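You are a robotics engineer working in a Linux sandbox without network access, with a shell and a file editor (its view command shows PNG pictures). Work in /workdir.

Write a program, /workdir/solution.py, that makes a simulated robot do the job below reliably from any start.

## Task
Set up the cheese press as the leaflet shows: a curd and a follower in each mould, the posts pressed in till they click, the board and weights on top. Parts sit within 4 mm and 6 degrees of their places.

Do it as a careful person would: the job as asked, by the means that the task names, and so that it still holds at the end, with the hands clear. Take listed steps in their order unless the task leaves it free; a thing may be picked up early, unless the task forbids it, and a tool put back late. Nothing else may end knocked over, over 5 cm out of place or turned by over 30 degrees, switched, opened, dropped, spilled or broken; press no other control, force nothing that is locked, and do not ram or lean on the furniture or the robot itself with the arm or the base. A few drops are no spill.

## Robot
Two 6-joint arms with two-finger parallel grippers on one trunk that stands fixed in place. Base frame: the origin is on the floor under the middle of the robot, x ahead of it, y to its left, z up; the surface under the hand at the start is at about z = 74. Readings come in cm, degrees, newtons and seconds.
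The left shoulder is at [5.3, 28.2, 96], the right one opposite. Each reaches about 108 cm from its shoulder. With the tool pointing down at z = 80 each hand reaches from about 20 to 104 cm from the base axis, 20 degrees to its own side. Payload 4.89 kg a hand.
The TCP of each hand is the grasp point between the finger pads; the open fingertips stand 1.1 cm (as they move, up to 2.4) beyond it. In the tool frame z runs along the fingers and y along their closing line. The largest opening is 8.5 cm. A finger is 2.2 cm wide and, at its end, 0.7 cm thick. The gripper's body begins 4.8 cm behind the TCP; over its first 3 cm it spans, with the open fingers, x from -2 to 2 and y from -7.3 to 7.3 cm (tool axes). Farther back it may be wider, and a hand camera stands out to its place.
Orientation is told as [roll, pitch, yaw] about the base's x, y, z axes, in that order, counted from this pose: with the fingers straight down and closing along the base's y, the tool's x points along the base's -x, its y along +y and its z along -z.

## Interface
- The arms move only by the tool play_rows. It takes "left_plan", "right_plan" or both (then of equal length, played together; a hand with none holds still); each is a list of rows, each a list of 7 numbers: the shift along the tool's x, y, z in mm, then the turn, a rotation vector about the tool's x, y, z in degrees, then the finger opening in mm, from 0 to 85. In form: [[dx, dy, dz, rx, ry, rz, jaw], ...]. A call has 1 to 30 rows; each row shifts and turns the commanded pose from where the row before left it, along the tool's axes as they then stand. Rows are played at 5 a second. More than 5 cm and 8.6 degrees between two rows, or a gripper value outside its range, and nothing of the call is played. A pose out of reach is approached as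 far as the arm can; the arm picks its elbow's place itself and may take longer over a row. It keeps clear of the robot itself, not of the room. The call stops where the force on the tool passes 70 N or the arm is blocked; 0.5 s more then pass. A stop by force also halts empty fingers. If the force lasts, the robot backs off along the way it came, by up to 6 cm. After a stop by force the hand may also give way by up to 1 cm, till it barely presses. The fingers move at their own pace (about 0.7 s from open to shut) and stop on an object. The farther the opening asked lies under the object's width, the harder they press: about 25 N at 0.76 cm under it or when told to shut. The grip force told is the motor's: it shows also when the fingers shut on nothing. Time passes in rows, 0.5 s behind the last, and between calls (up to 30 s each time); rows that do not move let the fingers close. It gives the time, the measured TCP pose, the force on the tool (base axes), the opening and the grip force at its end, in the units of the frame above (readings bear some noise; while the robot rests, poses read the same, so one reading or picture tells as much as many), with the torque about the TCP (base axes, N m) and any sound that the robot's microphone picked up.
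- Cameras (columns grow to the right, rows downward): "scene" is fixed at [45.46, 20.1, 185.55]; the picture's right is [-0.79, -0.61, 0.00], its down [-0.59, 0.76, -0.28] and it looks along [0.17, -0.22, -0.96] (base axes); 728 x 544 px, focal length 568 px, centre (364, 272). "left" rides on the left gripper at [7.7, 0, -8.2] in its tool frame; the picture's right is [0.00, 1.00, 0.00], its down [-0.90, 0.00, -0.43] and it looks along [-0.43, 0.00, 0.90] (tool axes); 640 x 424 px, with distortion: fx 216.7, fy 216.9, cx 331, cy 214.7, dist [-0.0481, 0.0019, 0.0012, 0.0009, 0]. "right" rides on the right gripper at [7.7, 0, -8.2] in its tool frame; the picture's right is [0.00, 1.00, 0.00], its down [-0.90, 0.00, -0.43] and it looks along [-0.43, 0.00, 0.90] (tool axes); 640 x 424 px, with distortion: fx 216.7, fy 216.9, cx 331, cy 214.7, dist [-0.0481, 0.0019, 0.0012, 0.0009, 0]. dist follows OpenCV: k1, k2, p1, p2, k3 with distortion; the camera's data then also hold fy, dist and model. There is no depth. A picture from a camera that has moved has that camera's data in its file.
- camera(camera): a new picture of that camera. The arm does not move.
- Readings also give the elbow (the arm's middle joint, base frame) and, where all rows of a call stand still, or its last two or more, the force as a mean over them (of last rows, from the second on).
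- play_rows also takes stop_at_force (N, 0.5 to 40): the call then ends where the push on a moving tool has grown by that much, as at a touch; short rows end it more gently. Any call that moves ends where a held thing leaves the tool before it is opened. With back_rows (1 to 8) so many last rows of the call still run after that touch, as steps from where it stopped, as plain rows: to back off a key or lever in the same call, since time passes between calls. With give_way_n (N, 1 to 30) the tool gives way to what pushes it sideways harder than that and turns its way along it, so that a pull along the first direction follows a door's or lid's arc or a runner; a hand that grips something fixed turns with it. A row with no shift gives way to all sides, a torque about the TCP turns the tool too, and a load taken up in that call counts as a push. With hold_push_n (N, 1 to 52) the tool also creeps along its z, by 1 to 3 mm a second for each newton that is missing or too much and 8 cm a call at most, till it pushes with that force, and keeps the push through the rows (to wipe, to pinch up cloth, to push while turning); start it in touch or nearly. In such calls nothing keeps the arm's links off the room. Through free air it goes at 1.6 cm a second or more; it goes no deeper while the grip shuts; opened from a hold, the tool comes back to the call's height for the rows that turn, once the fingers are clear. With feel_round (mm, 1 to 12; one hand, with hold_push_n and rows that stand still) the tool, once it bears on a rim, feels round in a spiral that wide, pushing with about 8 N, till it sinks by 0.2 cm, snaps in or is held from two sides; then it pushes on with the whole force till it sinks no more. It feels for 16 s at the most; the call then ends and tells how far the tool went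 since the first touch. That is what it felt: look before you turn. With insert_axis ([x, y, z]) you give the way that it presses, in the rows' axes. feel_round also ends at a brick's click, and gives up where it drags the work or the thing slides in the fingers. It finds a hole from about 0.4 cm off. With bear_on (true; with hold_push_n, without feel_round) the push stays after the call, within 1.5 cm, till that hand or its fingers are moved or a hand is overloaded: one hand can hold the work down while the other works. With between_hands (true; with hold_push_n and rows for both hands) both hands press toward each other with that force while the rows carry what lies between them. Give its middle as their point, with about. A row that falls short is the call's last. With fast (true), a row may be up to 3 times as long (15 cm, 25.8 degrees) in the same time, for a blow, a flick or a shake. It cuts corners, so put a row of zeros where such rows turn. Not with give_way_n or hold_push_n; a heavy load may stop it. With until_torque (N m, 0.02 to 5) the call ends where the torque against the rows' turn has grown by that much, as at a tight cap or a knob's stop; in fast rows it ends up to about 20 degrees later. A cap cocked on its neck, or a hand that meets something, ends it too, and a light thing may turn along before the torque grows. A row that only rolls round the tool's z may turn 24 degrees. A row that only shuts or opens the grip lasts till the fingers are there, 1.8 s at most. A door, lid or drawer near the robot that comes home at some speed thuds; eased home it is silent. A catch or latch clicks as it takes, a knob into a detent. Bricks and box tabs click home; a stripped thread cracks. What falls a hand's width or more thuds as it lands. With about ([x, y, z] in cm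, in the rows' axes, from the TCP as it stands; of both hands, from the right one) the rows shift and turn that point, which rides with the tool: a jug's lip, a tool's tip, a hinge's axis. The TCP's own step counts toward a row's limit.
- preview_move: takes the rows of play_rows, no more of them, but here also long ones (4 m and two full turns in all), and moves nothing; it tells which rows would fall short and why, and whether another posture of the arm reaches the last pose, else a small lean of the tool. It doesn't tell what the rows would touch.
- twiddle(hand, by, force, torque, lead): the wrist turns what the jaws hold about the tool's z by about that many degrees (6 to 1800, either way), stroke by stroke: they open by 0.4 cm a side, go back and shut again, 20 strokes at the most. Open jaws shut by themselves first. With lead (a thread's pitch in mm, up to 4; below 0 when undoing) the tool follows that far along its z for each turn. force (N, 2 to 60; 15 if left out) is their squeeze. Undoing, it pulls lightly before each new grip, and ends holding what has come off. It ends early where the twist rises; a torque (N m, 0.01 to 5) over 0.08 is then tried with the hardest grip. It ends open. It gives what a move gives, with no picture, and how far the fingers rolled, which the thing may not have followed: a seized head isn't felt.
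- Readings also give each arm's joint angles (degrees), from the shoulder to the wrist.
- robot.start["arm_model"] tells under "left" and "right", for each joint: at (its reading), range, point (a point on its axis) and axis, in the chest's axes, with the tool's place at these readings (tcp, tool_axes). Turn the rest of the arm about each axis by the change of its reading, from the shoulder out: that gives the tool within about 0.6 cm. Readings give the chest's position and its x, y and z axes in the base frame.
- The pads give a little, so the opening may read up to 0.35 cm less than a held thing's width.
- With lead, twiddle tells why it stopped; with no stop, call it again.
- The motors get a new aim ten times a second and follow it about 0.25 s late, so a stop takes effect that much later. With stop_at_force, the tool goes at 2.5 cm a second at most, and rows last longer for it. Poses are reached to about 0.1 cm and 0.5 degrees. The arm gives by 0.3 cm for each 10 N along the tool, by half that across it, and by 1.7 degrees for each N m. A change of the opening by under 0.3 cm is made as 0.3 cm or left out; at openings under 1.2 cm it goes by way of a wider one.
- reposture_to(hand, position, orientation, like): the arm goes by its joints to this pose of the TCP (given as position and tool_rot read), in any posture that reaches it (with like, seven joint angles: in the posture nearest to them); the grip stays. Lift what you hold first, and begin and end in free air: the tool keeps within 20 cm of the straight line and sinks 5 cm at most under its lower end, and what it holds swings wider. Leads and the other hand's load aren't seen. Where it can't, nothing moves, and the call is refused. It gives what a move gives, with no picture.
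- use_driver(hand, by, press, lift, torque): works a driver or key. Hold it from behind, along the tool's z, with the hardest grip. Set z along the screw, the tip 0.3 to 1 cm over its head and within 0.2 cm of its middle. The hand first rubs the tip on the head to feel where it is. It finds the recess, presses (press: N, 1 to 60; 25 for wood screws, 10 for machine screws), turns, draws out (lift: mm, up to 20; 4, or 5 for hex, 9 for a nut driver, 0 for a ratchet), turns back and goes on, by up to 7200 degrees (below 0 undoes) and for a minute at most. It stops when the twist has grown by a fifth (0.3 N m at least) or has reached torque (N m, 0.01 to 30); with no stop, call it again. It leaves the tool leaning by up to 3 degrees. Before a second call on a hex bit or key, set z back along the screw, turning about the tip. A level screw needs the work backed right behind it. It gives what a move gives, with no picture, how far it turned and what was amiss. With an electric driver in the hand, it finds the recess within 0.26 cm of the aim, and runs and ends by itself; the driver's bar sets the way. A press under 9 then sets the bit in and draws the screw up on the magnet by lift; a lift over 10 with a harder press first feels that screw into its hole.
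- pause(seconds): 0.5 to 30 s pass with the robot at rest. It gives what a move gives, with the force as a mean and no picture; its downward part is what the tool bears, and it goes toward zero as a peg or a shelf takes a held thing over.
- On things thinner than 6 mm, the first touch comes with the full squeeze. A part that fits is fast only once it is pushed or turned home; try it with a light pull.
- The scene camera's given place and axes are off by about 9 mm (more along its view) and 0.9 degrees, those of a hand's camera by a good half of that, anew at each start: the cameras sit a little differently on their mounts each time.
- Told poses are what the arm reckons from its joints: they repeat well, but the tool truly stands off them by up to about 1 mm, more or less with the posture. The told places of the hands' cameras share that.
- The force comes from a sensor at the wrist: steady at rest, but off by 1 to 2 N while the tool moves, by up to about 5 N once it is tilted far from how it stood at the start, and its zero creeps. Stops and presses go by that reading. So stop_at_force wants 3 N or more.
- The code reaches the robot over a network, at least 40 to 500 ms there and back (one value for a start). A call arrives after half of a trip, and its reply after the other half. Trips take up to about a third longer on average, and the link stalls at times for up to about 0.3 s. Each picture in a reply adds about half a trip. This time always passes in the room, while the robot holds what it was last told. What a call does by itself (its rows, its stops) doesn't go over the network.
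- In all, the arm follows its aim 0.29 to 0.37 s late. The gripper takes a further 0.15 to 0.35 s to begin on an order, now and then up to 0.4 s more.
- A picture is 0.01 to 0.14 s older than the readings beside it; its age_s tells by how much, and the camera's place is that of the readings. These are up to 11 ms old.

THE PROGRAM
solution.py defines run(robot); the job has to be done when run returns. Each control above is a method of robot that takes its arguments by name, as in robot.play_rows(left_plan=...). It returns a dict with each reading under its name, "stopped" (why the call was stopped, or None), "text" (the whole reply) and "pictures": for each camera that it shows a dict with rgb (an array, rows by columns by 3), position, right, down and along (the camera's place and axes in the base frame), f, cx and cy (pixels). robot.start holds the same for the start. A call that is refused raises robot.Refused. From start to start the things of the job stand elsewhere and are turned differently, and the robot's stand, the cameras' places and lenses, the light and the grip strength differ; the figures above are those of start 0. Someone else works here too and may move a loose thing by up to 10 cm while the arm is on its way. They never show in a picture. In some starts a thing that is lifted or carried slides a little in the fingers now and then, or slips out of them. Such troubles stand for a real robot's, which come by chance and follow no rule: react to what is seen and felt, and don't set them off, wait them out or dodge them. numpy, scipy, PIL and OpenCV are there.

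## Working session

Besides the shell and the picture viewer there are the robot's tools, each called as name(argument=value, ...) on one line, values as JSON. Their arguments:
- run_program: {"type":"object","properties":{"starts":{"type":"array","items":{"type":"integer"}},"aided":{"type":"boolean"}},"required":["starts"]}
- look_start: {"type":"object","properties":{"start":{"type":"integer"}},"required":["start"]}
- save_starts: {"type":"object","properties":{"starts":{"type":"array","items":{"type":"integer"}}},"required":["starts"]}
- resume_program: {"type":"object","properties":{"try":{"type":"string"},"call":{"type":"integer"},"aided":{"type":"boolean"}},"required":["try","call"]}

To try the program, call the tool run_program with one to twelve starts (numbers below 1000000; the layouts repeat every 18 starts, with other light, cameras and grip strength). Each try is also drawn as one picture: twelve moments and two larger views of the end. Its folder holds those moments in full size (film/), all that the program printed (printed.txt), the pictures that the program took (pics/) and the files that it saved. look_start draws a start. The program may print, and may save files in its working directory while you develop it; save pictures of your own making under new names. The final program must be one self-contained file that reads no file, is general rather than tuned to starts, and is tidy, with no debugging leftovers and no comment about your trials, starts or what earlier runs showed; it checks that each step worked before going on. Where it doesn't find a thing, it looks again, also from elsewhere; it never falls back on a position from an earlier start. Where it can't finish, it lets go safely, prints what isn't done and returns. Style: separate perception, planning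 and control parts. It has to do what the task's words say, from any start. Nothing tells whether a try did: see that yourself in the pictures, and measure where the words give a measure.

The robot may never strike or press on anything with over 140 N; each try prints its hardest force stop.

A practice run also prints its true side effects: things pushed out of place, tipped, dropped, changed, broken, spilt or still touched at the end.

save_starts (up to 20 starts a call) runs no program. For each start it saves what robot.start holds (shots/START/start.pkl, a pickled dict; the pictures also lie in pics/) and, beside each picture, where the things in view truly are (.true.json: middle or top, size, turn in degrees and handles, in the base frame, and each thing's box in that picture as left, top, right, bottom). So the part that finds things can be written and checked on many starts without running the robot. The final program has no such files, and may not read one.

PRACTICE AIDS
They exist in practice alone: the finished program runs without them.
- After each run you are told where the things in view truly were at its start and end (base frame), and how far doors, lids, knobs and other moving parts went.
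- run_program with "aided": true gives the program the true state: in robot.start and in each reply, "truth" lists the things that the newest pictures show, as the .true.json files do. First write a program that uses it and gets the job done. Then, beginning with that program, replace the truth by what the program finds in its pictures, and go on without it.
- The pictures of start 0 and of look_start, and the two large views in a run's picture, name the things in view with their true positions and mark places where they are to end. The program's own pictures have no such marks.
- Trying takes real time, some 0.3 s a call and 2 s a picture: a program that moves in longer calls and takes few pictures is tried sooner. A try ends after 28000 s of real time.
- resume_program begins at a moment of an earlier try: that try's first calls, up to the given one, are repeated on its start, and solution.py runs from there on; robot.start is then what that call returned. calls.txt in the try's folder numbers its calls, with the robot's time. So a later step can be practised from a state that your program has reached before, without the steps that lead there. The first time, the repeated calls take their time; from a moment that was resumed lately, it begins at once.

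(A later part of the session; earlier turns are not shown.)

```bash
cd /workdir && sed -n 441,860p src/b_perception.py
```

```text
        overlap, pose = max((chart.slide(cue, guess, reach) for guess in guesses),
                            key=lambda slid: slid[0])
        if overlap > 0.3:
            thing = fit([view], Thing(shape, pose), known, reaches=(6, 4, 3, 2))
            thing.match *= np.sqrt(overlap * (colour_share(view, thing, known) or 0))
            found += [thing] if inset(table, thing.middle) > -1 else []
    distinct = []
    for thing in sorted(found, key=lambda thing: -thing.match):
        if all(norm(thing.middle - other.middle) > 0.8 * girth for other in distinct):
            distinct.append(thing)
    return distinct


def evidence(view, points, shape, table, known):
    """How much a view speaks for a new thing of this shape at each point, and how much against.

    Its colour says nothing before the floor, the leaflet or a known thing that looks alike.
    """
    eye, sides = view.pose[:3, 3], ConvexHull(table).equations
    behind = eye + (points - eye) * (eye[2] - TABLE_Z) / np.maximum(eye[2] - points[:, 2:], 0.5)
    alike = [thing for thing in known if thing.shape.colour in (shape.colour, "paper")]
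    unlike = [thing for thing in known if thing not in alike and thing.shape is not BASE]
    telling = ((behind[:, :2] @ sides[:, :2].T + sides[:, 2]).max(1) < 0) & (
        ~view.hidden(behind, alike) | (view.hidden(behind, unlike) & (shape is BOARD)))
    pixels = np.rint(view.project(points)).astype(int)
    seen = view.sees(points, known)
    cue = view.cue(STRICTER.get(shape, shape.colour))[pixels[:, 1] * seen, pixels[:, 0] * seen]
    return seen * cue * telling, seen * (1 - cue)


def likely_places(views, shape, table, known, count=10):
    """Points above the table at which the views agree best on something new of a shape's colour."""
    low, high = np.append(table.min(0), TABLE_Z + 0.8), np.append(table.max(0), TABLE_Z + 24)
    cell = 0.6 if shape is POST else 1.0
    grid = np.stack(np.meshgrid(*map(np.arange, low, high, [cell] * 3), indexing="ij"), axis=-1)
    columns, colour = grid.reshape(-1, grid.shape[2], 3), STRICTER.get(shape, shape.colour)
    votes = sum(sample(view.cue(colour), view.project(columns)) > 0.5 for view in views)
    points = columns[votes > 1]
    for thing in known:
        near = norm(points - thing.middle) < thing.shape.span
        points = np.vstack([points[~near], points[near][thing.distance(points[near]) > 0.4]])
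    support, denial = np.sum([evidence(view, points, shape, table, known) for view in views], 0)
    values = support / (support + denial + 1)
    for _ in range(count):
        if values.max(initial=0) > 0.4:
            place = points[values.argmax()]
            values *= norm(points - place) > max(5, shape.span)
            yield place


@lru_cache(maxsize=None)
def skin(shape):
    """Points spread over a shape's surface, counted from its middle, and their normals."""
    area = sum(ConvexHull(solid).area for solid in shape.solids)
    points = surface_points(shape.solids, np.sqrt(area / 220))
    normals = np.stack([shape.distance(points + step) - shape.distance(points - step)
                        for step in 0.1 * np.eye(3)], axis=1)
    return points - shape.middle, normals / np.maximum(norm(normals), 0.1)[:, None]


def cover(views, shape, place, table, known, count=32):
    """Poses near a place in which a shape covers most of what is new in the views, best first."""
    charts = [Chart(view, place[:2] - 2.5 * shape.span, place[:2] + 2.5 * shape.span, place[2])
              for view in views]
    maps = [np.float32(evidence(chart.view, chart.points.reshape(-1, 3), shape, table, known))
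            .reshape(2, *chart.seen.shape) for chart in charts]

    def covered(turns, middles, blur):
        points, normals = (part @ turns.swapaxes(1, 2) for part in skin(shape))
        points, total = points + middles[:, None], 0.0
        for chart, (support, denial) in zip(charts, maps):
            gain = cv2.GaussianBlur(support - ramp(blur, 0.5, 0.1) * denial, (0, 0),
                                    blur / chart.CELL)
            sights = chart.view.pose[:3, 3] - middles
            facing = np.maximum(normals @ (sights / norm(sights)[:, None])[..., None], 0)[..., 0]
            total += (facing * sample(gain, chart.cells(points))).mean(1)
        return total - 0.05 * np.maximum(TABLE_Z - blur - points[..., 2].min(1), 0)

    random, tries = np.random.default_rng(0), np.linspace(0, 1, 10)
    turns, middles = Rotation.random(count, random_state=0).as_matrix(), np.tile(place, (count, 1))
    for size in np.geomspace(0.5 * shape.span, 0.15, 45):
        steps = (random.normal(0, size, (count, len(tries), 6)) * tries[:, None]).reshape(-1, 6)
        nudges = Rotation.from_rotvec(steps[:, 3:] * 1.5 / shape.span).as_matrix()
        turns = nudges @ turns.repeat(len(tries), axis=0)
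        middles = middles.repeat(len(tries), axis=0) + steps[:, :3]
        scores = covered(turns, middles, size / 3)
        best = scores.reshape(count, -1).argmax(1) + np.arange(count) * len(tries)
        turns, middles, scores = turns[best], middles[best], scores[best]
    return [Thing(shape, frame(turns[k], middles[k]) @ shift(*-shape.middle), scores[k])
            for k in np.argsort(-scores)]


def upended(thing):
    body = inner_points(thing.shape)[:, 2].mean() if thing.shape.period else thing.shape.middle[2]
    return Thing(thing.shape, thing.pose @ shift(z=2 * body) @ turn(y=180))


def shaken(thing, random):
    step = small_move(random.normal(0, [0.12 * thing.shape.span] * 3 + [15, 15, 8]))
    return Thing(thing.shape, shift(*thing.middle) @ step @ shift(*-thing.middle) @ thing.pose)


def right_way_round(views, thing, others):
    """Fits a thing anew with either end first, and keeps the way that its ends bear out."""
    def agreement(guess):
        total = 0.0
        for view in views:
            edges = measure_edges(view, guess.shape, guess.pose, others, 2)
            ends = abs((edges.points - guess.middle) @ guess.pose[:3, 2]) > guess.shape.height / 3
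            total += ends @ (edges.weights * np.exp(-2 * edges.offsets ** 2) - 0.35 * edges.visible)
        return total

    others = without(thing, others)
    ways = (thing, upended(thing)) if thing.shape in (POST, MOULD) else (thing,)
    shifts = np.arange(-2, 2.1, 0.5) if thing.shape is POST else (0.0,)
    return max((fit(views, Thing(way.shape, way.pose @ shift(z=z)), others, ANYHOW, (5,) + NARROW)
                for way in ways for z in shifts), key=agreement)


def clash(one, other):
    """Whether the middle of either thing lies well inside the other."""
    return any(b.distance(apply(a.pose, inner_points(a.shape).mean(0))) < -0.45
               for a, b in ((one, other), (other, one)))


def has_room(thing, others):
    """Whether a thing can be where it is, neither in the table nor in something solid."""
    points = apply(thing.pose, inner_points(thing.shape))
    solid = [other for other in others if other.shape not in HOLLOW or other.shape is thing.shape]
    return (points[:, 2].min() > TABLE_Z - 0.3
            and all((other.distance(points) < -0.1).mean() < 0.12 for other in solid))


def nearest_views(views, point):
    return sorted(views, key=lambda view: norm(view.pose[:2, 3] - point[:2]))[:5]


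def find_stray(views, shape, table, known):
    """A part that may stand, lie or lean anywhere, from views from all round; or None."""
    @lru_cache(maxsize=None)
    def merit(thing):
        shares = [colour_share(view, thing, known) for view in views]
        shares = [share for share in shares if share is not None]
        level = abs(thing.pose[2, 3] - TABLE_Z) + tilt(thing.pose) < 0.1
        colour = np.sqrt(np.sum(shares) / (len(shares) + 0.3))
        return has_room(thing, known) * (thing.match + 0.08 * level) * colour

    def best_of(guesses):
        """Fits the guesses in the nearest views and the best few, either way up, in all."""
        guesses = [upended(guess) if shape.rims and tilt(guess.pose) > 90 else guess
                   for guess in guesses]
        rough = [fit(nearest_views(views, guess.middle), guess, known, ANYHOW,
                     WIDER if shape.rims else WIDE) for guess in guesses]
        return max((fit(views, way, known, ANYHOW, (6, 5) + NARROW)
                    for thing in sorted(rough, key=lambda thing: -thing.match)[:3]
                    for way in (thing, upended(thing))), key=merit)

    known = known + [Thing(RAILS, thing.pose) for thing in known
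                     if thing.shape is BASE and shape is POST]
    found = [fit(nearest_views(views, thing.middle), thing, known, reaches=NARROW)
             for thing in search(views[0], shape, table, known)[:3] if shape is not POST]
    if max(map(merit, found), default=0) < 0.8:
        groups = [cover(nearest_views(views, place), shape, place, table, known)[:12]
                  for place in likely_places(views, shape, table, known)]
        groups = sorted(groups, key=lambda guesses: -guesses[0].match)[:3]
        random = np.random.default_rng(0)
        for guesses in groups + [None] * 8 * bool(groups or found):
            if max(map(merit, found), default=0) > 0.75:
                break
            leads = sorted(found, key=merit)[-3:]
            found.append(best_of(guesses or [shaken(lead, random) for lead in leads * 4]))
    best = max(found, key=merit, default=None)
    if best is None or merit(best) < 0.45:
        return None
    if shape in (POST, MOULD) and tilt(best.pose) > 0.1:
        return right_way_round(views, best, known)
    return upended(best) if shape in (CURD, WEIGHT) and tilt(best.pose) > 90 else best


def gap_to_front(views, base):
    """The base's pose, turned so that the gap between its rails lies on its -y side."""
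    def rail_contrast(side):
        grid = np.stack(np.meshgrid(np.linspace(-1.2, 1.2, 7), side * np.linspace(3.4, 6.2, 15),
                                    [BASE_TOP + 0.3]), axis=-1)[:, :, 0]
        points = apply(base.pose, grid)
        profiles = [sample(view.rgb, view.project(points)).mean(axis=(1, 2))
                    for view in views if view.sees(points.reshape(-1, 3), []).all()]
        return np.median([(np.linspace(p[0], p[-1], 15) - p).max() for p in profiles] or [0])
    return base.pose if rail_contrast(1) > rail_contrast(-1) else base.pose @ turn(z=180)


def best_fit(views, thing, others, ways):
    """Fits a thing in ever freer ways, each of which has to be clearly better to count."""
    best = fit(views, thing, others, *ways[0])
    for way in ways[1:]:
        if best.match < 0.8:
            other = fit(views, best, without(thing, others), *way)
            best = other if other.match > best.match + 0.12 + 3 / (other.shown + 1) else best
    return best


def locate(views, thing, others):
    """A thing's pose in close views, at or near where it was thought to be."""
    return best_fit(views, thing, others,
                    [(ON_TABLE, NARROW), (ON_TABLE, WIDE), (ON_TABLE, WIDER), (ANYHOW, WIDE)])


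def slide_in_fingers(view, thing, others):
    """How far a held thing has sunk, judged by those of its edges that this would move."""
    def merit(depth):
        edges = measure_edges(view, thing.shape, shift(z=-depth) @ thing.pose, others, 2)
        telling = np.minimum(abs(edges.gains[:, 2]) / 8, 1) ** 2
        return (telling @ edges.hits) / max(telling @ edges.visible, 3) + 0.2 * (abs(depth) < 0.2)
    depths = np.arange(-0.35, 2.2, 0.07)
    depth = depths[np.convolve(list(map(merit, depths)), [1, 2, 3, 2, 1], "same").argmax()]
    return depth if abs(depth) > 0.25 else 0.0


def locate_held(view, load, pads, others):
    """The pose in the tool frame of what the fingers hold. A post's slide does not show."""
    thing = Thing(load.shape, view.tool @ load.pose)
    if load.shape is not POST:
        thing.pose = shift(z=-slide_in_fingers(view, thing, others)) @ thing.pose
    spread = (0.1, 0.1, 0.02, 0.5, 0.5, {BOARD: 5, PAN: 1}.get(load.shape, 0.01))
    found = fit([view], thing, others, spread, WIDE if load.shape is BOARD else NARROW,
                pivot=view.tool @ pads)
    return replace(found, pose=inverse(view.tool) @ found.pose)


def is_gone(view, thing, others):
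    """Whether the view shows that a thing is no longer at its place."""
    own, green = (colour_share(view, thing, others, colour) for colour in (None, "table"))
    if own is None or (own > 0.25 and green < 0.25):
        return False
    return fit([view], thing, others, reaches=NARROW).match < 0.4


def looks_empty(view, mould):
    """Whether a mould is dark and colourless where a curd's top should be; None if that is hidden."""
    eye = apply(inverse(mould.pose), view.pose[:3, 3])
    top = np.vstack([circle(radius, MOULD_FLOOR + CURD.height) for radius in (0.6, 1.2, 1.8)])
    mouth = top + (eye - top) * (MOULD.height - top[0, 2]) / (eye[2] - top[0, 2])
    top = top[(norm(mouth[:, :2]) < 2.5) & view.sees(apply(mould.pose, top), [])]
    if len(top) < 15:
        return None
    inside, rim = (np.median(sample(view.colour, view.project(apply(mould.pose, points))[None]), 1)
                   for points in (top, circle(2.89, MOULD.height)))
    _, yellower, darker = (rim - inside)[0]
    return bool(yellower < 0.09 and darker > 0.8)


@dataclass(eq=False)
class Seat:
    """A place for a part, in the frame of the part that gives it its position."""
    shape: Shape
    offset: np.ndarray
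    entry: float = 0.0          # how far above the seat the part first meets its guides
    support: "Seat" = None
    thing: Thing = None

    @property
    def pose(self):
        return self.offset if self.support is None else self.support.thing.pose @ self.offset

    def holds(self, thing):
        error = inverse(self.pose) @ thing.pose
        corners = apply(error, self.shape.corners[self.shape.corners[:, 2] == 0])
        return (norm(error[:2, 3]) < 0.4 and corners[:, 2].max() < 0.35 and tilt(error) < 5
                and abs(wrap(heading(error), self.shape.period or 1)) < 5)

    def inspect(self, view, others):
        """The part as a close view shows it at this seat (or None), and whether it sits right."""
        thing = Thing(self.shape, self.pose)
        if self.shape is CURD and self.support is not None:
            return (None, False) if looks_empty(view, self.support.thing) else (thing, True)
        found = locate([view], thing, others)
        if self.shape is PAN:
            free = fit([view], found, others, ANYHOW)
            found = found if self.holds(free) else free
        if found.match < 0.4:
            return None, False
        return found, self.support is None or self.holds(found)


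def press_seats(base):
    """The seats of the press in the leaflet's order, the far ones of each kind first."""
    def remoteness(spot):
        return -norm(apply(base.thing.pose, [*spot, 0])[:2])

    pan = Seat(PAN, shift(z=BASE_TOP), 0.6, base)
    rings = sorted(((x, 0) for x in RINGS), key=remoteness)
    moulds = [Seat(MOULD, shift(*at, PAN_FLOOR), PAN.height - PAN_FLOOR, pan) for at in rings]
    fillings = [Seat(shape, shift(z=z), MOULD.height - z, mould) for shape, z in (
        (CURD, MOULD_FLOOR), (FOLLOWER, MOULD_FLOOR + CURD.height)) for mould in moulds]
    posts = [Seat(POST, shift(*at, BASE_TOP - TENON), TENON, base)
             for at in sorted(SOCKETS, key=remoteness)]
    stack = BASE_TOP + PAN_FLOOR + MOULD_FLOOR + CURD.height + FOLLOWER.height
    board = Seat(BOARD, shift(z=stack), BASE_TOP - TENON + POST.height - stack, base)
    weights = [Seat(WEIGHT, shift(x, 0, BOARD_TOP), BOARD.height - BOARD_TOP, board) for x in PEGS]
    return [pan] + moulds + fillings + posts + [board] + weights


class Bench:
    """What is known of the table and the things on it."""

    def __init__(self, view):
        self.table = find_table(view)
        leaflet = find_leaflet(view, self.table)
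        self.things = [leaflet] if leaflet else []
        self.base = Seat(BASE, np.eye(4))
        self.seats = []
        self.add_standing(view)

    def loose(self, *shapes):
        seated = [seat.thing for seat in self.seats]
        return [thing for thing in self.things if thing.shape in shapes and thing not in seated]

    def missing(self):
        return [shape for shape, count in STOCK.items()
                if sum(thing.shape is shape for thing in self.things) < count]

    def move(self, thing, pose):
        """Notes a new pose for a thing and for all that stands on it."""
        change = pose @ inverse(thing.pose)
        for seat in self.seats:
            if seat.thing is not None and seat.support.thing is thing:
                self.move(seat.thing, change @ seat.thing.pose)
        thing.pose = pose

    def drop_gone(self, view):
        """Forgets the loose parts that have left their places, and returns them."""
        parts = self.loose(*(seat.shape for seat in self.seats))
        gone = [thing for thing in parts if is_gone(view, thing, self.things)]
        self.things = [thing for thing in self.things if thing not in gone]
        return gone

    def add_standing(self, view):
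        """Adds those of the missing things that stand in the view, the plainest first."""
        for least in (0.65, 0.35):
            found = [thing for shape in self.missing() if shape is not POST
                     for thing in search(view, shape, self.table, self.things)]
            for thing in sorted(found, key=lambda thing: -thing.match):
                if (thing.match > least and thing.shape in self.missing()
                        and not any(clash(thing, other) for other in self.things)):
                    self.add(thing)

    def add(self, thing):
        self.things.append(thing)
        if thing.shape is BASE:
            self.base.thing = thing
        if thing.shape is RACK and not any(other.shape is POST for other in self.things):
            self.things += [Thing(POST, thing.pose @ shift(x, 0, RACK_TOP - TENON))
                            for x in RACK_SLOTS]

    def review(self, views):
        """Corrects the map from views from all round, and finds the parts that are missing."""
        for thing in self.loose(BASE, *(seat.shape for seat in self.seats)):
            found = locate(nearest_views(views, thing.middle), thing, self.things)
            if found.match > 0.5:
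                self.move(thing, found.pose)
            elif found.refuted and thing.shape is not BASE:
                self.things.remove(thing)
        for shape in self.missing():
            while shape in self.missing() and self.add_stray(views, shape):
                pass

    def add_stray(self, views, shape):
        """Adds a part wherever it has got to, be it into a seat; tells whether it was found."""
        vacant = [seat for seat in self.seats if seat.thing is None]
        due = [seat for seat in vacant if seat.shape is shape is vacant[0].shape]
        thing = None
        for seat in due if shape is CURD else ():
            verdicts = [looks_empty(view, seat.support.thing) for view in views]
            if verdicts.count(False) > verdicts.count(True):
                thing = Thing(CURD, seat.pose)
        stray = find_stray(views, shape, self.table, self.things)
        if stray is not None and not (thing and clash(thing, stray)):
            thing = stray
        if thing is None:
            return False
        self.add(thing)
        for seat in due:
            if seat.holds(thing):
                seat.thing = thing
        return True

    def follow_base(self, view):
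        """Finds the base again if a view from afar shows that it was moved."""
        base = self.base.thing
        if base is None or not fit([view], base, self.things, reaches=NARROW[2:]).refuted:
            return
        others = [thing for thing in self.loose(*STOCK) if thing is not base]
        for found in search(view, BASE, self.table, others, around=base.middle)[:1]:
            self.move(base, aligned(BASE.period, base.pose, found.pose))

    def refit(self, view, seat, held=()):
        """Corrects the press's pose from a close view; tells whether it is still about there."""
        for support in dict.fromkeys((self.base, seat.support)):
            ways = [(NUDGED, NARROW[2:])] + [(ON_TABLE, WIDE)] * (support is self.base)
            found = best_fit([view], support.thing, [*self.things, *held], ways)
            if found.match > 0.5:
                self.move(support.thing, found.pose)
        return not found.refuted

    def free_spots(self, view, thing):
        """Places on the bare table where a thing could be set down, turned in various ways."""
        chart = Chart(view, self.table.min(0), self.table.max(0), TABLE_Z)
        bare = (chart.cue("table") > 0.3) | (cv2.dilate(chart.draw([thing]), np.ones((7, 7))) > 0)
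        bare = cv2.morphologyEx(bare.astype(np.uint8), cv2.MORPH_CLOSE, np.ones((3, 3)))
        bare = cv2.erode(bare * chart.fill(self.table), np.ones((9, 9)), borderValue=0)
        ways = [turn(z=angle) for angle in np.arange(0, thing.shape.period or 1, 30)]
        if tilt(thing.pose) > 45 and thing.shape in LYING:
            lying = [turn(z=angle) @ turn(y=LYING[thing.shape]) for angle in range(0, 360, 90)]
            ways = lying if thing.shape is POST else ways + lying
        spots = [resting(thing.shape, attitude, at)
                 for at in chart.points[::16, ::16][bare[::16, ::16] > 0] for attitude in ways]
        return [pose for pose in spots if bare[chart.draw([Thing(thing.shape, pose)]) > 0].all()]
```

```bash
cd /workdir && cat src/c_planning.py src/d_control.py
```

```text
# =============================================================================
# Planning
# =============================================================================

class Arm:
    """What one arm can reach, and where its links then are."""

    def __init__(self, start, side):
        model = start["arm_model"][side]
        chest = frame(np.array(start["chest axes"]).T, start["chest position"])
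        joints, tcp = apply(chest, model["point"]), apply(chest, model["tcp"])
        across = chest[:3, :3] @ model["axis"][1]
        self.side = side
        self.shoulder = joints[0]
        self.upper = norm(np.cross(joints[3] - joints[1], across))
        self.fore = norm(np.cross(joints[4] - joints[3], across))
        self.offset = abs((joints[5] - joints[0]) @ across) * -np.sign(self.shoulder[1])
        tool_axis = (tcp - joints[6]) / norm(tcp - joints[6])
        self.knuckle = norm(np.cross(joints[5] - tcp, tool_axis))
        self.tool_length = (tcp - joints[5]) @ tool_axis
        self.home = shift(32, 1.5 * self.shoulder[1], TABLE_Z + 32) @ TOOL_DOWN

    def bearing(self, point):
        way = point - self.shoulder
        return np.degrees(np.arctan2(way[1], way[0])
                          - np.arcsin(np.clip(self.offset / norm(way[:2]), -1, 1)))

    def _wrist(self, tool):
        hand = tool[:3, 3] - self.tool_length * tool[:3, 2]
        across = turn(z=self.bearing(hand))[:3, 1]
        knuckle = np.cross(tool[:3, 2], across)
        knuckle /= norm(knuckle) + 1e-9
        inner = hand - self.knuckle * knuckle
        return hand, inner, inner - self.offset * across, knuckle, across

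    def strain(self, tool):
        """Zero for an easy pose, growing towards the arm's limits, infinite beyond them."""
        _, _, wrist, knuckle, across = self._wrist(tool)
        span = norm(wrist - self.shoulder)
        slack = self.upper + self.fore - span
        roll = np.degrees(np.arccos(np.clip(-tool[:3, 0] @ knuckle, -1, 1)))
        if slack < 0.7 or span < 22 or roll > 168 or abs(tool[:3, 2] @ across) > 0.85:
            return np.inf
        return 2 * ramp(slack, 3, 0.7) + ramp(roll, 150, 168) + roll / 400

    def undersides(self, tool):
        """Points on the lower side of the wrist and the forearm."""
        hand, inner, wrist, _, across = self._wrist(tool)
        back = (self.shoulder - wrist) / norm(self.shoulder - wrist)
        centres = [hand, inner, (inner + wrist) / 2, wrist, wrist + 8 * back, wrist + 16 * back]
        return (np.array(centres)[:, None] + LINK_BALL).reshape(-1, 3)

    def yaw(self, tool):
        """The tool's turn about the upright, counted the way the wrist can follow."""
        bearing = self.bearing(tool[:3, 3] - self.tool_length * tool[:3, 2])
        return bearing + wrap(heading(swing(tool[:3, 2], -UP) @ tool) - bearing)


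LINK_BALL = np.vstack([circle(6, -1, count=12), circle(4.2, -4.8, count=8), [[0, 0, -6]]])


def tool_pose(position, yaw, axis=-UP):
    return shift(*position) @ swing(-UP, axis / norm(axis)) @ turn(z=yaw) @ TOOL_DOWN


@lru_cache(maxsize=None)
def shape_points(shape):
    return surface_points(shape.solids, 1.5)


@lru_cache(maxsize=None)
def hand_points(width):
    """Points on the fingers, and on the rest of the hand, in the tool frame."""
    solids = gripper_solids(width)
    return surface_points(solids[:2], 0.6), surface_points(solids[2:] + [CAMERA_BODY], 1.4)


class Terrain:
    """The height of everything on the table, as maps with ever wider margins.

    doubt is how far the things may stand from where they are thought to be.
    """
    CELL, LOW, SIZE = 0.2, np.array([10.0, -100.0]), (1000, 700)
    MARGINS = (0.2, 0.6, 1.4, 2.4)

    def __init__(self, things, doubt=0.0):
        height = np.full(self.SIZE, TABLE_Z, np.float32)
        for thing in things:
            for solid, faces in zip(thing.shape.solids, thing.shape.faces):
                cells = (apply(thing.pose, solid)[:, :2] - self.LOW) / self.CELL
                mask = cv2.fillConvexPoly(np.zeros(self.SIZE, np.uint8),
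                                          cv2.convexHull((cells * 8).astype(np.int32)), 1, shift=3)
                planes = faces @ inverse(thing.pose)
                planes = planes[planes[:, 2] > 0.2]
                spots = np.c_[columns, rows] * self.CELL + self.LOW
                top = (-(spots @ planes[:, :2].T + planes[:, 3]) / planes[:, 2]).min(axis=1)
                height[rows, columns] = np.maximum(height[rows, columns], top)
        height = cv2.dilate(height, np.ones((2 * round(doubt / self.CELL) + 1,) * 2))
        sizes = [2 * round(margin / self.CELL) + 1 for margin in self.MARGINS]
        self.maps = [cv2.dilate(height, cv2.getStructuringElement(cv2.MORPH_ELLIPSE, (n, n)))
                     for n in sizes]

    def overlap(self, points, margin):
        """How far points must rise to be clear of everything, with the margin of that rank."""
        cells = np.rint((points[:, :2] - self.LOW) / self.CELL).astype(int)
        cells = np.clip(cells, 0, np.array(self.SIZE[::-1]) - 1)
        return (self.maps[margin][cells[:, 1], cells[:, 0]] - points[:, 2]).max()


def pose_cost(arm, terrain, tool, width):
    """How awkward it is to come down to this pose from above; infinite if it can't be done."""
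    cost = arm.strain(tool) + arm.strain(shift(z=4) @ tool)
    if cost == np.inf or tool[2, 2] > -0.45 or terrain.overlap(arm.undersides(tool), 3) > -1:
        return np.inf
    fingers, body = (apply(tool, points) for points in hand_points(width))
    for margin, penalty in enumerate((np.inf, 3.0, 1.0)):
        if (terrain.overlap(fingers, margin) > -0.1
                or terrain.overlap(body, margin + 1) > -0.3 * (margin + 1)):
            return cost + penalty
    return cost


HEADROOM = 2.5
LOWEST_FLIGHT = TABLE_Z + 7.5       # clears any loose part, wherever it may have been moved


def lift_needed(arm, terrain, tool, points):
    """How far a pose must be raised to move about freely with these points of the tool frame."""
    points = np.vstack([apply(tool, points), arm.undersides(tool)])
    return max(0.0, terrain.overlap(points, 3) + HEADROOM, LOWEST_FLIGHT - points[:, 2].min())


def plan_path(arm, terrain, start, goal, width, load=None):
    """Up from one pose and across to above another, over all that stands between.

    load is a Thing with its pose in the tool frame. Gives two lists of poses, or None.
    """
    points = list(hand_points(width))
    if load is not None:
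        points.append(apply(load.pose, shape_points(load.shape)))
    points = np.vstack(points)
    way, yaws = goal[:3, 3] - start[:3, 3], (arm.yaw(start), arm.yaw(goal))
    aside = np.cross(UP, way) / (norm(way[:2]) + 1e-9)
    for bend in (0, 6, -6, 12, -12, 20, -20):
        count = 3 + int(max(norm(way) + 2 * abs(bend), abs(yaws[1] - yaws[0]) / 4,
                            20 * norm(goal[:3, 2] - start[:3, 2])) / 1.5)
        shares = np.linspace(0, 1, count)
        poses = [tool_pose(start[:3, 3] + s * way + bend * np.sin(np.pi * s) * aside,
                           yaws[0] + s * (yaws[1] - yaws[0]),
                           start[:3, 2] + s * (goal[:3, 2] - start[:3, 2])) for s in shares]
        lifts = [lift_needed(arm, terrain, pose, points) for pose in poses]
        poses = [shift(z=lift) @ pose for lift, pose in zip(arch(shares, lifts), poses)]
        if all(arm.strain(pose) < np.inf for pose in poses[0 if lifts[0] else 1:]):
            return [[start, poses[0]], poses]
    return None


def arch(xs, ys):
    """The lowest curve without dips that passes over all the points."""
    kept = []
    for point in zip(xs, ys):
        while len(kept) > 1 and np.interp(kept[-1][0], *zip(kept[-2], point)) >= kept[-1][1]:
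            kept.pop()
        kept.append(point)
    return np.interp(xs, *zip(*kept))


@dataclass(frozen=True)
class Grip:
    """A way to hold a part. The fingertips end at the point, in the part's frame."""
    point: tuple
    width: float
    approach: float         # the opening on the way to the part
    release: float          # the opening to let go with
    squeeze: float = 0.0    # the opening asked for while holding
    spins: tuple = tuple(range(0, 360, 15))
    cost: float = 0.0

    def tool(self, spin, pitch):
        """The tool's pose in the part's frame, leaning by pitch about the closing line."""
        corner = 1.1 * (np.cos(np.radians(pitch)) + abs(np.sin(np.radians(pitch))))
        return (shift(*self.point) @ shift(z=corner) @ turn(z=spin) @ turn(y=pitch) @ TOOL_DOWN
                @ shift(z=1.1 - fingertip(self.width)))


GRIPS = {
    PAN: [Grip((0, PAN_WALL_Y, 0.8), 0.28, 1.6, 1.3, spins=(0, 180)),
          Grip((0, -6.5, 0.25), 2.8, 5.0, 3.8, spins=(90, 270), cost=3)],
    MOULD: [Grip((0, 0, 4.2), 6.0, 7.8, 6.9, squeeze=5.4)],
    CURD: [Grip((0, 0, 2.1), 4.9, 7.5, 5.8, squeeze=4.4)],
    FOLLOWER: [Grip((0, 0, 2.8), 2.6, 5.5, 3.8)],
    POST: [Grip((0, 0, 12.8), 1.6, 3.4, 3.0), Grip((0, 0, 9.5), 1.6, 3.4, 3.0, cost=1),
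           Grip((0, 0, 6.0), 1.6, 3.4, 3.0, cost=1)],
    BOARD: [Grip((0, 0, BOARD_TOP + 0.3), 1.3, 3.2, 2.6)],
    WEIGHT: [Grip((0, 0, 0.6), 5.5, 7.5, 6.5)],
}
PITCHES = (0, 10, 20, 30, 38, 45, 53, 60, 75, 90, 105, 120, 135, 150)


@dataclass
class Transfer:
    """How one arm takes a thing and brings it to a goal."""
    cost: float
    arm: Arm
    thing: Thing
    grip: Grip
    pick: np.ndarray
    place: np.ndarray

    @property
    def load(self):
        return Thing(self.thing.shape, inverse(self.pick) @ self.thing.pose)


def with_level_side(thing):
    """A round thing's pose, spun about its axis so that its y axis is level."""
    if thing.shape.period or tilt(thing.pose) < 1:
        return thing.pose
    return thing.pose @ turn(z=np.degrees(np.arctan2(thing.pose[2, 1], thing.pose[2, 0])))


def raised_clear(terrain, tool, width, most):
    """The pose, lifted by at most so much to get the fingertips off what is under them."""
    lift = terrain.overlap(apply(tool, hand_points(width)[0]), 0) + 0.2
    return shift(z=np.clip(lift, 0, most)) @ tool


def holds(arm, terrain, thing, grip, pitch, opening, leeway=0.0):
    """The cost, spin and tool pose of each way to hold the thing with this grip and pitch.

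    leeway is how far the fingers may stay above their place where something is in their way.
    """
    lying, pose = 30 < tilt(thing.pose) < 150, with_level_side(thing)
    for spin in grip.spins:
        local = grip.tool(spin, pitch)
        tool = pose @ local
        if abs(tool[2, 1]) > (0.1 if lying and not thing.shape.period else 0.6):
            continue
        tool = raised_clear(terrain, tool, grip.width, 1.0 if lying else leeway)
        cost = pose_cost(arm, terrain, tool, opening) + 3 * abs(tool[2, 1])
        if cost < np.inf and thing.shape.distance(
                apply(local, hand_points(grip.width)[1])).min() > 0.05:
            yield cost, spin, tool


def plan_transfer(tools, thing, goal, terrain):
    """The easiest way to bring a thing to a goal in one go, or None.

    tools gives the present pose of each arm that may do it.
    """
    shape, best = thing.shape, None
    for lean in PITCHES:
        lean_cost = lean / 12 if tilt(thing.pose) < 30 else 0.0
        if lean > 65 + tilt(goal) or (best is not None and best.cost < lean_cost):
            break
        options = []
        for arm, grip, pitch in product(tools, GRIPS[shape], {lean, -lean}):
            picks = list(holds(arm, terrain, thing, grip, pitch, grip.approach))
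            places = picks and list(holds(arm, terrain, Thing(shape, goal), grip, pitch,
                                          grip.release, leeway=5.0 * (shape is CURD)))
            yaw, yaws = arm.yaw(tools[arm]), [arm.yaw(tool) for _, _, tool in places]
            for pick_cost, pick_spin, pick in picks:
                pick_yaw = arm.yaw(pick)
                for (place_cost, spin, place), place_yaw in zip(places, yaws):
                    if not shape.period or (spin - pick_spin) % shape.period == 0:
                        turning = (abs(pick_yaw - yaw) + abs(place_yaw - pick_yaw)) / 300
                        leaning = lean_cost or 6 * (1 + max(pick[2, 2], place[2, 2]))
                        cost = leaning + grip.cost + pick_cost + place_cost + turning
                        options.append(Transfer(cost, arm, thing, grip, pick, place))
        for option in sorted(options, key=lambda option: option.cost)[:6]:
            if best is not None and best.cost < option.cost:
                break
            if plan_path(option.arm, terrain, option.pick, option.place, option.grip.width,
                         option.load):
                best = option
                break
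    return best


def plan_relay(tools, thing, goal, terrain, spots):
    """The best of the spots at which to set a thing down and take it anew, or None."""
    options = []
    for spot in sorted(spots, key=lambda spot: norm(spot[:2, 3] - (55, 0)))[:60]:
        onward = plan_transfer(tools, Thing(thing.shape, spot), goal, terrain)
        first = onward and plan_transfer(tools, thing, spot, terrain)
        if first:
            options.append((first.cost + onward.cost, spot))
        if len(options) == 8:
            break
    return min(options, key=lambda option: option[0])[1] if options else None


def plan_press(tools, post, others):
    """The arm and the pose with which shut fingertips rest on top of a post, or None."""
    terrain, top = Terrain(others), apply(post.pose, POST.height * UP)
    options = []
    for arm, spin, lean, sign in product(tools, range(0, 360, 15), PITCHES, (1, -1)):
        corner = 1.0 * sign * (lean > 0)
        tool = (shift(*top) @ turn(z=spin) @ turn(y=sign * lean) @ TOOL_DOWN
                @ shift(corner, 0, -fingertip(0)))
        cost = (pose_cost(arm, terrain, shift(z=0.5) @ tool, 0.0) + lean / 8
                + abs(arm.yaw(tool) - arm.yaw(tools[arm])) / 300
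                + norm(tool[:3, 3] - tools[arm][:3, 3]) / 100)
        options.append((cost, arm, tool))
    cost, arm, tool = min(options, key=lambda option: option[0])
    return (arm, tool) if cost < np.inf else None


def plan_look(arm, terrain, target, height, yaw=0.0, lean=0.0):
    """A pose from which the hand's camera sees the target from about that height above it.

    yaw is counted from the arm's bearing, and the tool leans outwards by lean.
    """
    bearing = arm.bearing(target)
    outward, ahead = turn(z=bearing)[:3, 0], turn(z=bearing + yaw)[:3, 0]
    attitude = tool_pose((0, 0, 0), bearing + yaw, np.tan(np.radians(lean)) * outward - UP)
    for back in range(0, 40, 2):
        eye = target + height * (UP - 0.1 * ahead) - (back + height * lean / 80) * outward
        tool = shift(*(eye - apply(attitude, CAMERA_EYE))) @ attitude
        tool = shift(z=lift_needed(arm, terrain, tool, np.vstack(hand_points(8.5)))) @ tool
        if arm.strain(tool) < 1.8:
            return tool
    return None


# =============================================================================
# Control
# =============================================================================

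class Trouble(Exception):
    """A step did not go as planned."""


def between(start, end, share):
    position = start[:3, 3] + share * (end[:3, 3] - start[:3, 3])
    return frame((start @ turn(*share * rotation_vector(inverse(start) @ end)))[:3, :3], position)


def paced(poses, pace):
    """Poses along a path, one for each row, that start and end gently."""
    steps = [inverse(a) @ b for a, b in zip(poses, poses[1:])]
    run = np.cumsum([0] + [max(norm(step[:3, 3]) / pace, norm(rotation_vector(step)) / 7.5, 1e-6)
                           for step in steps])
    count = 1 if run[-1] < 0.3 else int(np.ceil(run[-1] + 2))
    speeds = np.minimum(np.minimum(np.arange(count), np.arange(count)[::-1]) + 0.5, 2)
    marks = np.interp(np.cumsum(speeds) / speeds.sum() * run[-1], run, np.arange(len(poses)))
    indices = np.minimum(marks.astype(int), len(steps) - 1)
    return [between(poses[i], poses[i + 1], mark - i) for i, mark in zip(indices, marks)]


class Camera:
    def __init__(self, robot, name):
        self.robot, self.name, self.mount = robot, name, np.eye(4)
        self.first = View(robot.start["pictures"][name], self.mount)

    def look(self):
        picture = self.robot.camera(camera=self.name)["pictures"][self.name]
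        return View(picture, self.mount, self.first.green)


class Hand:
    """Moves one arm and keeps its latest readings."""

    def __init__(self, robot, side):
        self.robot, self.side = robot, side
        self.arm = Arm(robot.start, side)
        self.camera = Camera(robot, side)
        self.load = None        # what it holds, with the pose in the tool frame
        self.clicked = False
        self.opening = min(robot.start[f"{side}_gripper_width"], 8.5)
        self._read(robot.start)
        self._camera_to_tool = inverse(self.camera.first.told) @ self.pose

    def _read(self, reply):
        axes = Rotation.from_euler("xyz", reply[f"{self.side}_tool_rot"], degrees=True).as_matrix()
        self.pose = frame(axes, reply[f"{self.side}_position"]) @ TOOL_DOWN
        self.width = reply[f"{self.side}_gripper_width"]
        self.squeeze = reply[f"{self.side}_grasp_force"]
        self.clicked |= any(word in str(reply.get("heard", "")) for word in ("snap", "click"))
        if self.width < 0.12 or (self.squeeze < 0.4 and self.width < self.opening + 0.1):
            self.load = None

    @property
    def gripping(self):
        return self.squeeze > 0.6 and self.width > 0.14

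    def _play(self, poses, **options):
        """Plays one row for each pose; gives the reason why that was stopped, or None."""
        steps = [inverse(a) @ b for a, b in zip([self.pose] + poses, poses)]
        rows = [[*map(float, 10 * step[:3, 3]), *map(float, rotation_vector(step)),
                 10.0 * self.opening] for step in steps]
        for first in range(0, len(rows), 30):
            plan = {f"{self.side}_plan": rows[first:first + 30]}
            try:
                reply = self.robot.play_rows(**plan, **options)
            except self.robot.Refused as refusal:
                raise Trouble(f"a move was refused: {refusal}") from refusal
            self._read(reply)
            if reply["stopped"]:
                return reply["stopped"]
        return None

    def follow(self, legs, pace=4.5):
        poses = [pose for leg in legs if not np.allclose(leg[0], leg[-1], atol=0.002)
                 for pose in paced(leg, pace)]
        stopped = self._play(poses + poses[-1:])
        if stopped:
            raise Trouble(f"a move was {stopped}")

    def move_to(self, pose, pace=2.0):
        self.follow([[self.pose, pose]], pace)

    def rise(self, height, pace=2.0):
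        self.move_to(shift(z=height) @ self.pose, pace)

    def adjust(self, pose, point):
        """Brings a point of the tool frame to its place at that pose; tells if it was close.

        A slight turn is left out, since the arm turns less exactly than it shifts.
        """
        error = apply(pose, point) - apply(self.pose, point)
        slight = norm(rotation_vector(inverse(self.pose) @ pose)) < 0.45
        self.move_to(shift(*error) @ self.pose if slight else pose)
        return slight and norm(error[:2]) < 0.2

    def feel_down(self, height, force, step=0.3):
        """Sinks slowly to a height; tells whether something stopped the tool on the way."""
        depth = max(self.pose[2, 3] - height, 0.0)
        depths = np.linspace(0, depth, 2 + int(depth / step))[1:]
        stopped = self._play([shift(z=-d) @ self.pose for d in depths], stop_at_force=force)
        if stopped and "force" not in stopped:
            raise Trouble(f"a move was {stopped}")
        return bool(stopped)

    def sink_to(self, height):
        """Lowers the tool till it bears, letting guides lead it; tells if that is at the height."""
        for _ in range(5):
            before = self.pose[2, 3]
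            self.feel_down(height - 0.3, 6)
            if self.pose[2, 3] < height + 0.3 or self.pose[2, 3] > before - 0.06:
                break
        return self.pose[2, 3] < height + 0.3

    def rub(self, radius):
        """Goes once round a small circle while bearing down lightly."""
        ring = [shift(*point) @ self.pose for point in circle(radius, 0, count=16)]
        self._play([self.pose] + ring + ring[:2] + [self.pose],
                   hold_push_n=5, insert_axis=[*map(float, -self.pose[2, :3])])

    def press(self, force):
        """From a touch, pushes straight down with this force by loading the arm's spring."""
        touch, axis = self.pose, self.pose[:3, 2]
        give = -0.015 * force * (UP + axis[2] * axis)
        ramp_up = [shift(*share * give) @ touch for share in np.linspace(0, 1, 9)]
        self._play(ramp_up + ramp_up[-1:] * 2 + ramp_up[::-2])

    def open_to(self, opening):
        self.opening, self.load = float(opening), None
        self._play([self.pose] * 2)

    def grasp(self, thing, grip):
        """Shuts the fingers on a thing; tells whether they have it."""
        self.open_to(grip.squeeze)
        if self.gripping and grip.width - 0.8 < self.width < grip.width + 0.35:
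            self.load = Thing(thing.shape, inverse(self.pose) @ thing.pose)
        return self.load is not None

    def look(self):
        view = self.camera.look()
        view.tool = self.pose = view.told @ self._camera_to_tool
        view.gripper = [Thing(gripper_shape(round(self.width, 1)), view.tool)]
        return view
```

```bash
cd /workdir && cat src/e_job.py
```

```text
# =============================================================================
# The job
# =============================================================================

CALIBRATION_LOOKS = [(26, 0, 0), (17, 80, 0), (17, 0, 30), (17, -80, 0), (15, 0, -10)]
CLOSE_LOOKS = [(17, 0, 25), (17, 50, 0), (17, -50, 0)]
TOUR = [(0.15, 0.3), (0.15, 0.8), (0.38, 0.8), (0.38, 0.3),
        (0.62, 0.3), (0.62, 0.8), (0.85, 0.8), (0.85, 0.3)]
NUDGES = [np.zeros((1, 3)), np.zeros((1, 3)), circle(0.15, 0, count=6), circle(0.32, 0, count=10)]
ATTEMPTS = 7


class Job:
    def __init__(self, robot):
        self.overhead = Camera(robot, "scene")
        self.hands = {hand.arm: hand for hand in (Hand(robot, "left"), Hand(robot, "right"))}
        self.bench = None
        self.doubt = 2.5        # how far off the map may be; 0 once the cameras are calibrated
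        self.done = []          # the seats that are finished

    # ---- moving about ----

    def terrain(self):
        return Terrain(self.bench.things if self.bench else [], self.doubt)

    def tools(self):
        return {arm: hand.pose for arm, hand in self.hands.items()}

    def nearest_hand(self, point):
        return min(self.hands.values(), key=lambda hand: norm(hand.arm.shoulder - point))

    def travel(self, hand, goal, opening=None):
        """Brings a hand over everything to the goal, or as near above it as there is room."""
        for other in self.hands.values():
            if other is not hand and goal is not hand.arm.home:
                self.park(other)
        width = round(max(hand.width, opening or 0), 1)
        path = plan_path(hand.arm, self.terrain(), hand.pose, goal, width, hand.load)
        if path is None:
            raise Trouble(f"there is no free way for the {hand.side} arm")
        if opening is not None and opening != hand.opening:
            hand.follow([path.pop(0)])
            hand.open_to(opening)
        hand.follow(path, pace=3.0 if hand.load else 4.5)

    def park(self, hand):
        if norm(hand.pose[:3, 3] - hand.arm.home[:3, 3]) > 3:
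            self.travel(hand, hand.arm.home)

    def look_at(self, hand, target, *how):
        pose = plan_look(hand.arm, self.terrain(), target, *how)
        if pose is None:
            return None
        self.travel(hand, pose, opening=8.5)
        return hand.look()

    # ---- finding things ----

    def overview(self):
        for hand in self.hands.values():
            self.park(hand)
        return self.overhead.look()

    def look_around(self):
        """Views of the whole table through the hands' cameras."""
        low, high = self.bench.table.min(0), self.bench.table.max(0)
        for across, ahead in TOUR:
            target = np.append(low + (high - low) * (ahead, across), TABLE_Z)
            view = self.look_at(self.nearest_hand(target), target, 40 if self.doubt else 33)
            if view is not None:
                yield view

    def survey(self):
        """Brings the map up to date from above, then has the hands look for what is missing."""
        view = self.overview()
        if self.bench is None or not self.bench.seats:
            self.bench = Bench(view)
            if self.bench.missing():
                for view in self.look_around():
                    self.bench.add_standing(view)
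        else:
            self.bench.drop_gone(view)
            self.bench.follow_base(view)
            views = [view, *self.look_around()]
            self.bench.review(views)
            for thing in self.bench.loose(*STOCK):
                if tilt(thing.pose) > 5:
                    self.study(thing, nearest_views(views, thing.middle))

    def study(self, thing, views):
        """Makes sure from close by how a fallen thing lies."""
        hand = self.nearest_hand(thing.middle)
        close = filter(None, (self.look_at(hand, thing.middle, *how) for how in CLOSE_LOOKS))
        found = right_way_round([*views, *close], thing, self.bench.things)
        thing.pose = found.pose
        if found.refuted:
            self.bench.things.remove(thing)

    def calibrate(self, hand):
        """Works out how a hand's camera and the overhead one sit, from views of the base."""
        base = self.bench.base.thing
        if base is None:
            raise Trouble("the base is nowhere to be seen")
        views = [self.look_at(hand, base.middle, *how) for how in CALIBRATION_LOOKS]
        views = [view for view in views if view is not None]
        found = views and search(views[0], BASE, self.bench.table, [], around=base.middle)
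        if not found:
            raise Trouble("the base is not where it was seen")
        nearest = min(found, key=lambda thing: norm(thing.middle - base.middle))
        change = aligned(BASE.period, base.pose, nearest.pose) @ inverse(base.pose)
        things = [Thing(thing.shape, change @ thing.pose) for thing in self.bench.things]
        marks = [thing for shape in (BASE, BOARD) for thing in things if thing.shape is shape]
        others = [thing for thing in things if thing not in marks]
        mount, marks, agreement = fit_mount(views, marks, others, ON_TABLE, WIDEST)
        if min(agreement) < 0.55:
            raise Trouble("the views of the base do not agree")
        hand.camera.mount = mount

        overview = self.overview()
        overview.pose = change @ overview.pose
        mount, _, agreement = fit_mount([overview], marks, others, FIXED, WIDE)
        if min(agreement) < 0.55:
            raise Trouble("the view from above does not agree with the close ones")
        self.overhead.mount, self.doubt = mount, 0.0
        self.survey()
        return gap_to_front(views, marks[0])

    # ---- the steps for one part ----

    def choose(self, seat):
        """The easiest part for a seat, and where it goes next: there, or to a better place."""
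        parts = self.bench.loose(seat.shape)
        if not parts:
            raise Trouble(f"no {seat.shape.name} is to be seen")
        terrains = [Terrain(without(part, self.bench.things)) for part in parts]
        plans = [plan_transfer(self.tools(), part, seat.pose, terrain)
                 for part, terrain in zip(parts, terrains)]
        if any(plans):
            return min(filter(None, plans), key=lambda plan: plan.cost), seat
        view = self.overview()
        for part, terrain in zip(parts, terrains):
            spots = self.bench.free_spots(view, part)
            spot = plan_relay(self.tools(), part, seat.pose, terrain, spots)
            if spot is not None:
                return plan_transfer(self.tools(), part, spot, terrain), Seat(seat.shape, spot)
        raise Trouble(f"no {seat.shape.name} can be brought to its place")

    def observe(self, hand, thing):
        """Looks at a loose thing from close by; tells how far it is from where it was thought."""
        view, before = hand.look(), thing.middle
        found = locate([view], thing, self.bench.things)
        if found.match < 0.45:
            self.bench.things.remove(thing)
            raise Trouble(f"the {thing.shape.name} is not where it was seen")
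        thing.pose = found.pose
        for gone in self.bench.drop_gone(view):
            raise Trouble(f"a {gone.shape.name} has left its place")
        return norm(thing.middle - before)

    def pick(self, plan, seat):
        """Takes the plan's thing, following it if it is moved; gives the plan as carried out."""
        thing, name = plan.thing, plan.thing.shape.name
        for _ in range(4):
            hand = self.hands[plan.arm]
            self.travel(hand, plan.pick, plan.grip.approach)
            self.observe(hand, thing)
            terrain = Terrain(without(thing, self.bench.things))
            plan = plan_transfer({plan.arm: hand.pose}, thing, seat.pose, terrain)
            if plan is None:
                break
            hold = inverse(thing.pose) @ plan.pick
            self.travel(hand, plan.pick, plan.grip.approach)
            blocked = hand.feel_down(plan.pick[2, 3], 5, step=0.5)
            if self.observe(hand, thing) > 0.4:
                continue
            if blocked and hand.pose[2, 3] > plan.pick[2, 3] + 0.4:
                break
            spun = aligned(thing.shape.period, hand.pose @ inverse(hold), thing.pose)
            hand.adjust(spun @ hold, np.zeros(3))
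            if not hand.grasp(thing, plan.grip):
                hand.open_to(plan.grip.approach)
                break
            self.bench.things.remove(thing)
            thing.pose = spun
            return replace(plan, pick=hand.pose)
        raise Trouble(f"the {name} could not be taken")

    def aim(self, hand, seat):
        """The tool's pose that puts the load in the seat, from a picture that shows both."""
        if hand.load is None:
            raise Trouble(f"the {seat.shape.name} has slipped out of the fingers")
        view = hand.look()
        pads = shift(z=fingertip(hand.width) - 0.9)
        hand.load = locate_held(view, hand.load, pads, self.bench.things)
        if hand.load.refuted:
            raise Trouble(f"the {seat.shape.name} has shifted in the fingers")
        held = Thing(seat.shape, view.tool @ hand.load.pose)
        if seat.support is not None and not self.bench.refit(view, seat, [held]):
            raise Trouble("the press is not where it was")
        return aligned(seat.shape.period, held.pose, seat.pose) @ inverse(hand.load.pose)

    def line_up(self, hand, seat):
        """Brings the load just over its guides; gives the tool's pose for the seated load."""
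        for _ in range(5):
            goal = self.aim(hand, seat)
            hover = goal[2, 3] + seat.entry + 0.5
            high = hand.pose[2, 3] > hover + 0.4
            above = shift(z=max(hand.pose[2, 3], hover) - goal[2, 3]) @ goal
            if hand.adjust(above, hand.load.pose[:3, 3]) and not high:
                break
            if high and hand.feel_down(hover, 6, step=0.5):
                hand.rise(1)
                break
        return goal

    def gauge(self, hand, seat):
        """Learns how far a post has slid in the fingers by setting it on the wood by its socket."""
        outward = seat.pose[:2, 3] - self.bench.base.thing.middle[:2]
        hand.rise(2)
        hand.move_to(shift(*1.5 * outward / norm(outward)) @ hand.pose)
        surface = seat.pose[2, 3] + TENON + hand.pose[2, 3] - (hand.pose @ hand.load.pose)[2, 3]
        if hand.feel_down(surface - 1.0, 4, step=0.2) and hand.load is not None:
            slide = shift(z=surface - hand.pose[2, 3])
            hand.load.pose = inverse(hand.pose) @ slide @ hand.pose @ hand.load.pose
        hand.rise(0.8)

    def insert(self, hand, grip, seat, nudges):
        """Lowers the load into the seat, trying each nudge aside; tells whether it went in."""
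        goal = self.line_up(hand, seat)
        start, height = hand.pose, goal[2, 3]
        if seat.shape is CURD:      # the fingers don't fit into a mould, so it slides the rest
            height = raised_clear(self.terrain(), goal, grip.width, 6.0)[2, 3]
        for nudge in nudges:
            hand.move_to(shift(*nudge) @ start)
            if seat.shape is CURD:
                inside = not hand.feel_down(height, 4) or hand.pose[2, 3] < height + 0.6
            else:
                inside = hand.sink_to(height)
            if seat.shape is PAN and seat.support:      # on a rail it just swivels in the fingers
                hand.rub(0.25)
            if inside or seat.shape is PAN or not seat.entry:
                return True
            hand.rise(start[2, 3] - hand.pose[2, 3])
        return False

    def put(self, plan, seat):
        """Carries the load to the seat and lets go of it there."""
        hand, load = self.hands[plan.arm], plan.load
        hand.rise(2, pace=0.6)
        seated = aligned(seat.shape.period, plan.place @ load.pose, seat.pose)
        self.travel(hand, shift(z=seat.entry + 1.5) @ seated @ inverse(load.pose))
        for nudges in NUDGES:
            if self.insert(hand, plan.grip, seat, nudges):
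                hand.open_to(plan.grip.release)
                return
            if seat.shape is POST:
                self.gauge(hand, seat)
        raise Trouble(f"the {seat.shape.name} does not go into its place")

    def check(self, hand, seat):
        """Lifts the hand off a part that it has set down, and looks whether that sits right."""
        others, thing = list(self.bench.things), Thing(seat.shape, seat.pose)
        self.bench.things.append(thing)
        self.travel(hand, hand.pose)
        view = hand.look()
        if seat.support is not None:
            self.bench.refit(view, seat, [thing])
        found, right = seat.inspect(view, others)
        self.bench.things = others + [found] if found else others
        if not right:
            raise Trouble(f"the {seat.shape.name} does not sit right")
        seat.thing = found

    def press_home(self, post):
        """Presses a post down with shut fingertips till it clicks."""
        plan = plan_press(self.tools(), post, self.bench.things)
        if plan is None:
            raise Trouble("the top of a post is out of reach")
        hand, top = self.hands[plan[0]], plan[1]
        self.travel(hand, top, opening=0.0)
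        hand.clicked = False
        for force in (50, 60):
            if hand.feel_down(top[2, 3] - 0.6, 5) and not hand.clicked:
                hand.press(force)
            hand.rise(1)
            if hand.clicked:
                return
        raise Trouble("a post did not click")

    def fill(self, seat):
        """Brings a part to the seat, by way of a place on the table if need be."""
        clicked = False
        for _ in range(3):
            if seat.thing is not None:
                break
            plan, target = self.choose(seat)
            plan = self.pick(plan, target)
            hand = self.hands[plan.arm]
            hand.clicked = False
            try:
                self.put(plan, target)
            finally:
                if hand.load is not None:
                    racked = seat.shape is POST and tilt(plan.thing.pose) < 10
                    origin = Seat(seat.shape, plan.thing.pose, TENON * racked)
                    self.put(replace(plan, place=plan.pick), origin)
                    self.bench.things.append(plan.thing)
            clicked = hand.clicked
            self.check(hand, target)
        if seat.thing is None:
            raise Trouble(f"the {seat.shape.name} cannot be brought to its place")
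        if seat.shape is POST and not clicked:
            self.press_home(seat.thing)
        self.done.append(seat)

    # ---- the whole ----

    def let_go(self):
        """Sets down whatever the hands still hold, and lifts them clear."""
        for hand in self.hands.values():
            if hand.gripping:
                hand.feel_down(TABLE_Z + 2, 5)
                hand.open_to(min(hand.width + 1.5, 8.5))
            if hand.pose[2, 3] < hand.arm.home[2, 3] - 6:
                hand.rise(5)

    def insist(self, step, *arguments):
        """Runs a step; after any trouble it takes a fresh look at the table and tries again."""
        for attempt in range(ATTEMPTS):
            try:
                if attempt:
                    self.let_go()
                    self.survey()
                return step(*arguments)
            except Trouble as trouble:
                print(f"Trouble: {trouble}.")
        raise Trouble("a step failed too often")

    def build(self):
        self.insist(self.survey)
        for hand in self.hands.values():
            base_pose = self.insist(self.calibrate, hand)
        self.bench.base.thing.pose = base_pose
        self.bench.seats = press_seats(self.bench.base)
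        for seat in self.bench.seats:
            self.insist(self.fill, seat)

    def withdraw(self):
        self.let_go()
        for hand in self.hands.values():
            self.park(hand)

    def report(self):
        seats = self.bench.seats if self.bench else []
        left = [seat.shape.name for seat in seats if seat not in self.done]
        if seats and not left:
            return "The cheese press is set up."
        return f"Not done: {', '.join(left) or 'any part of the press'}."


def run(robot):
    job = Job(robot)
    for stage in (job.build, job.withdraw):
        try:
            stage()
        except Trouble as trouble:
            print(f"Stopped: {trouble}.")
    print(job.report())
```

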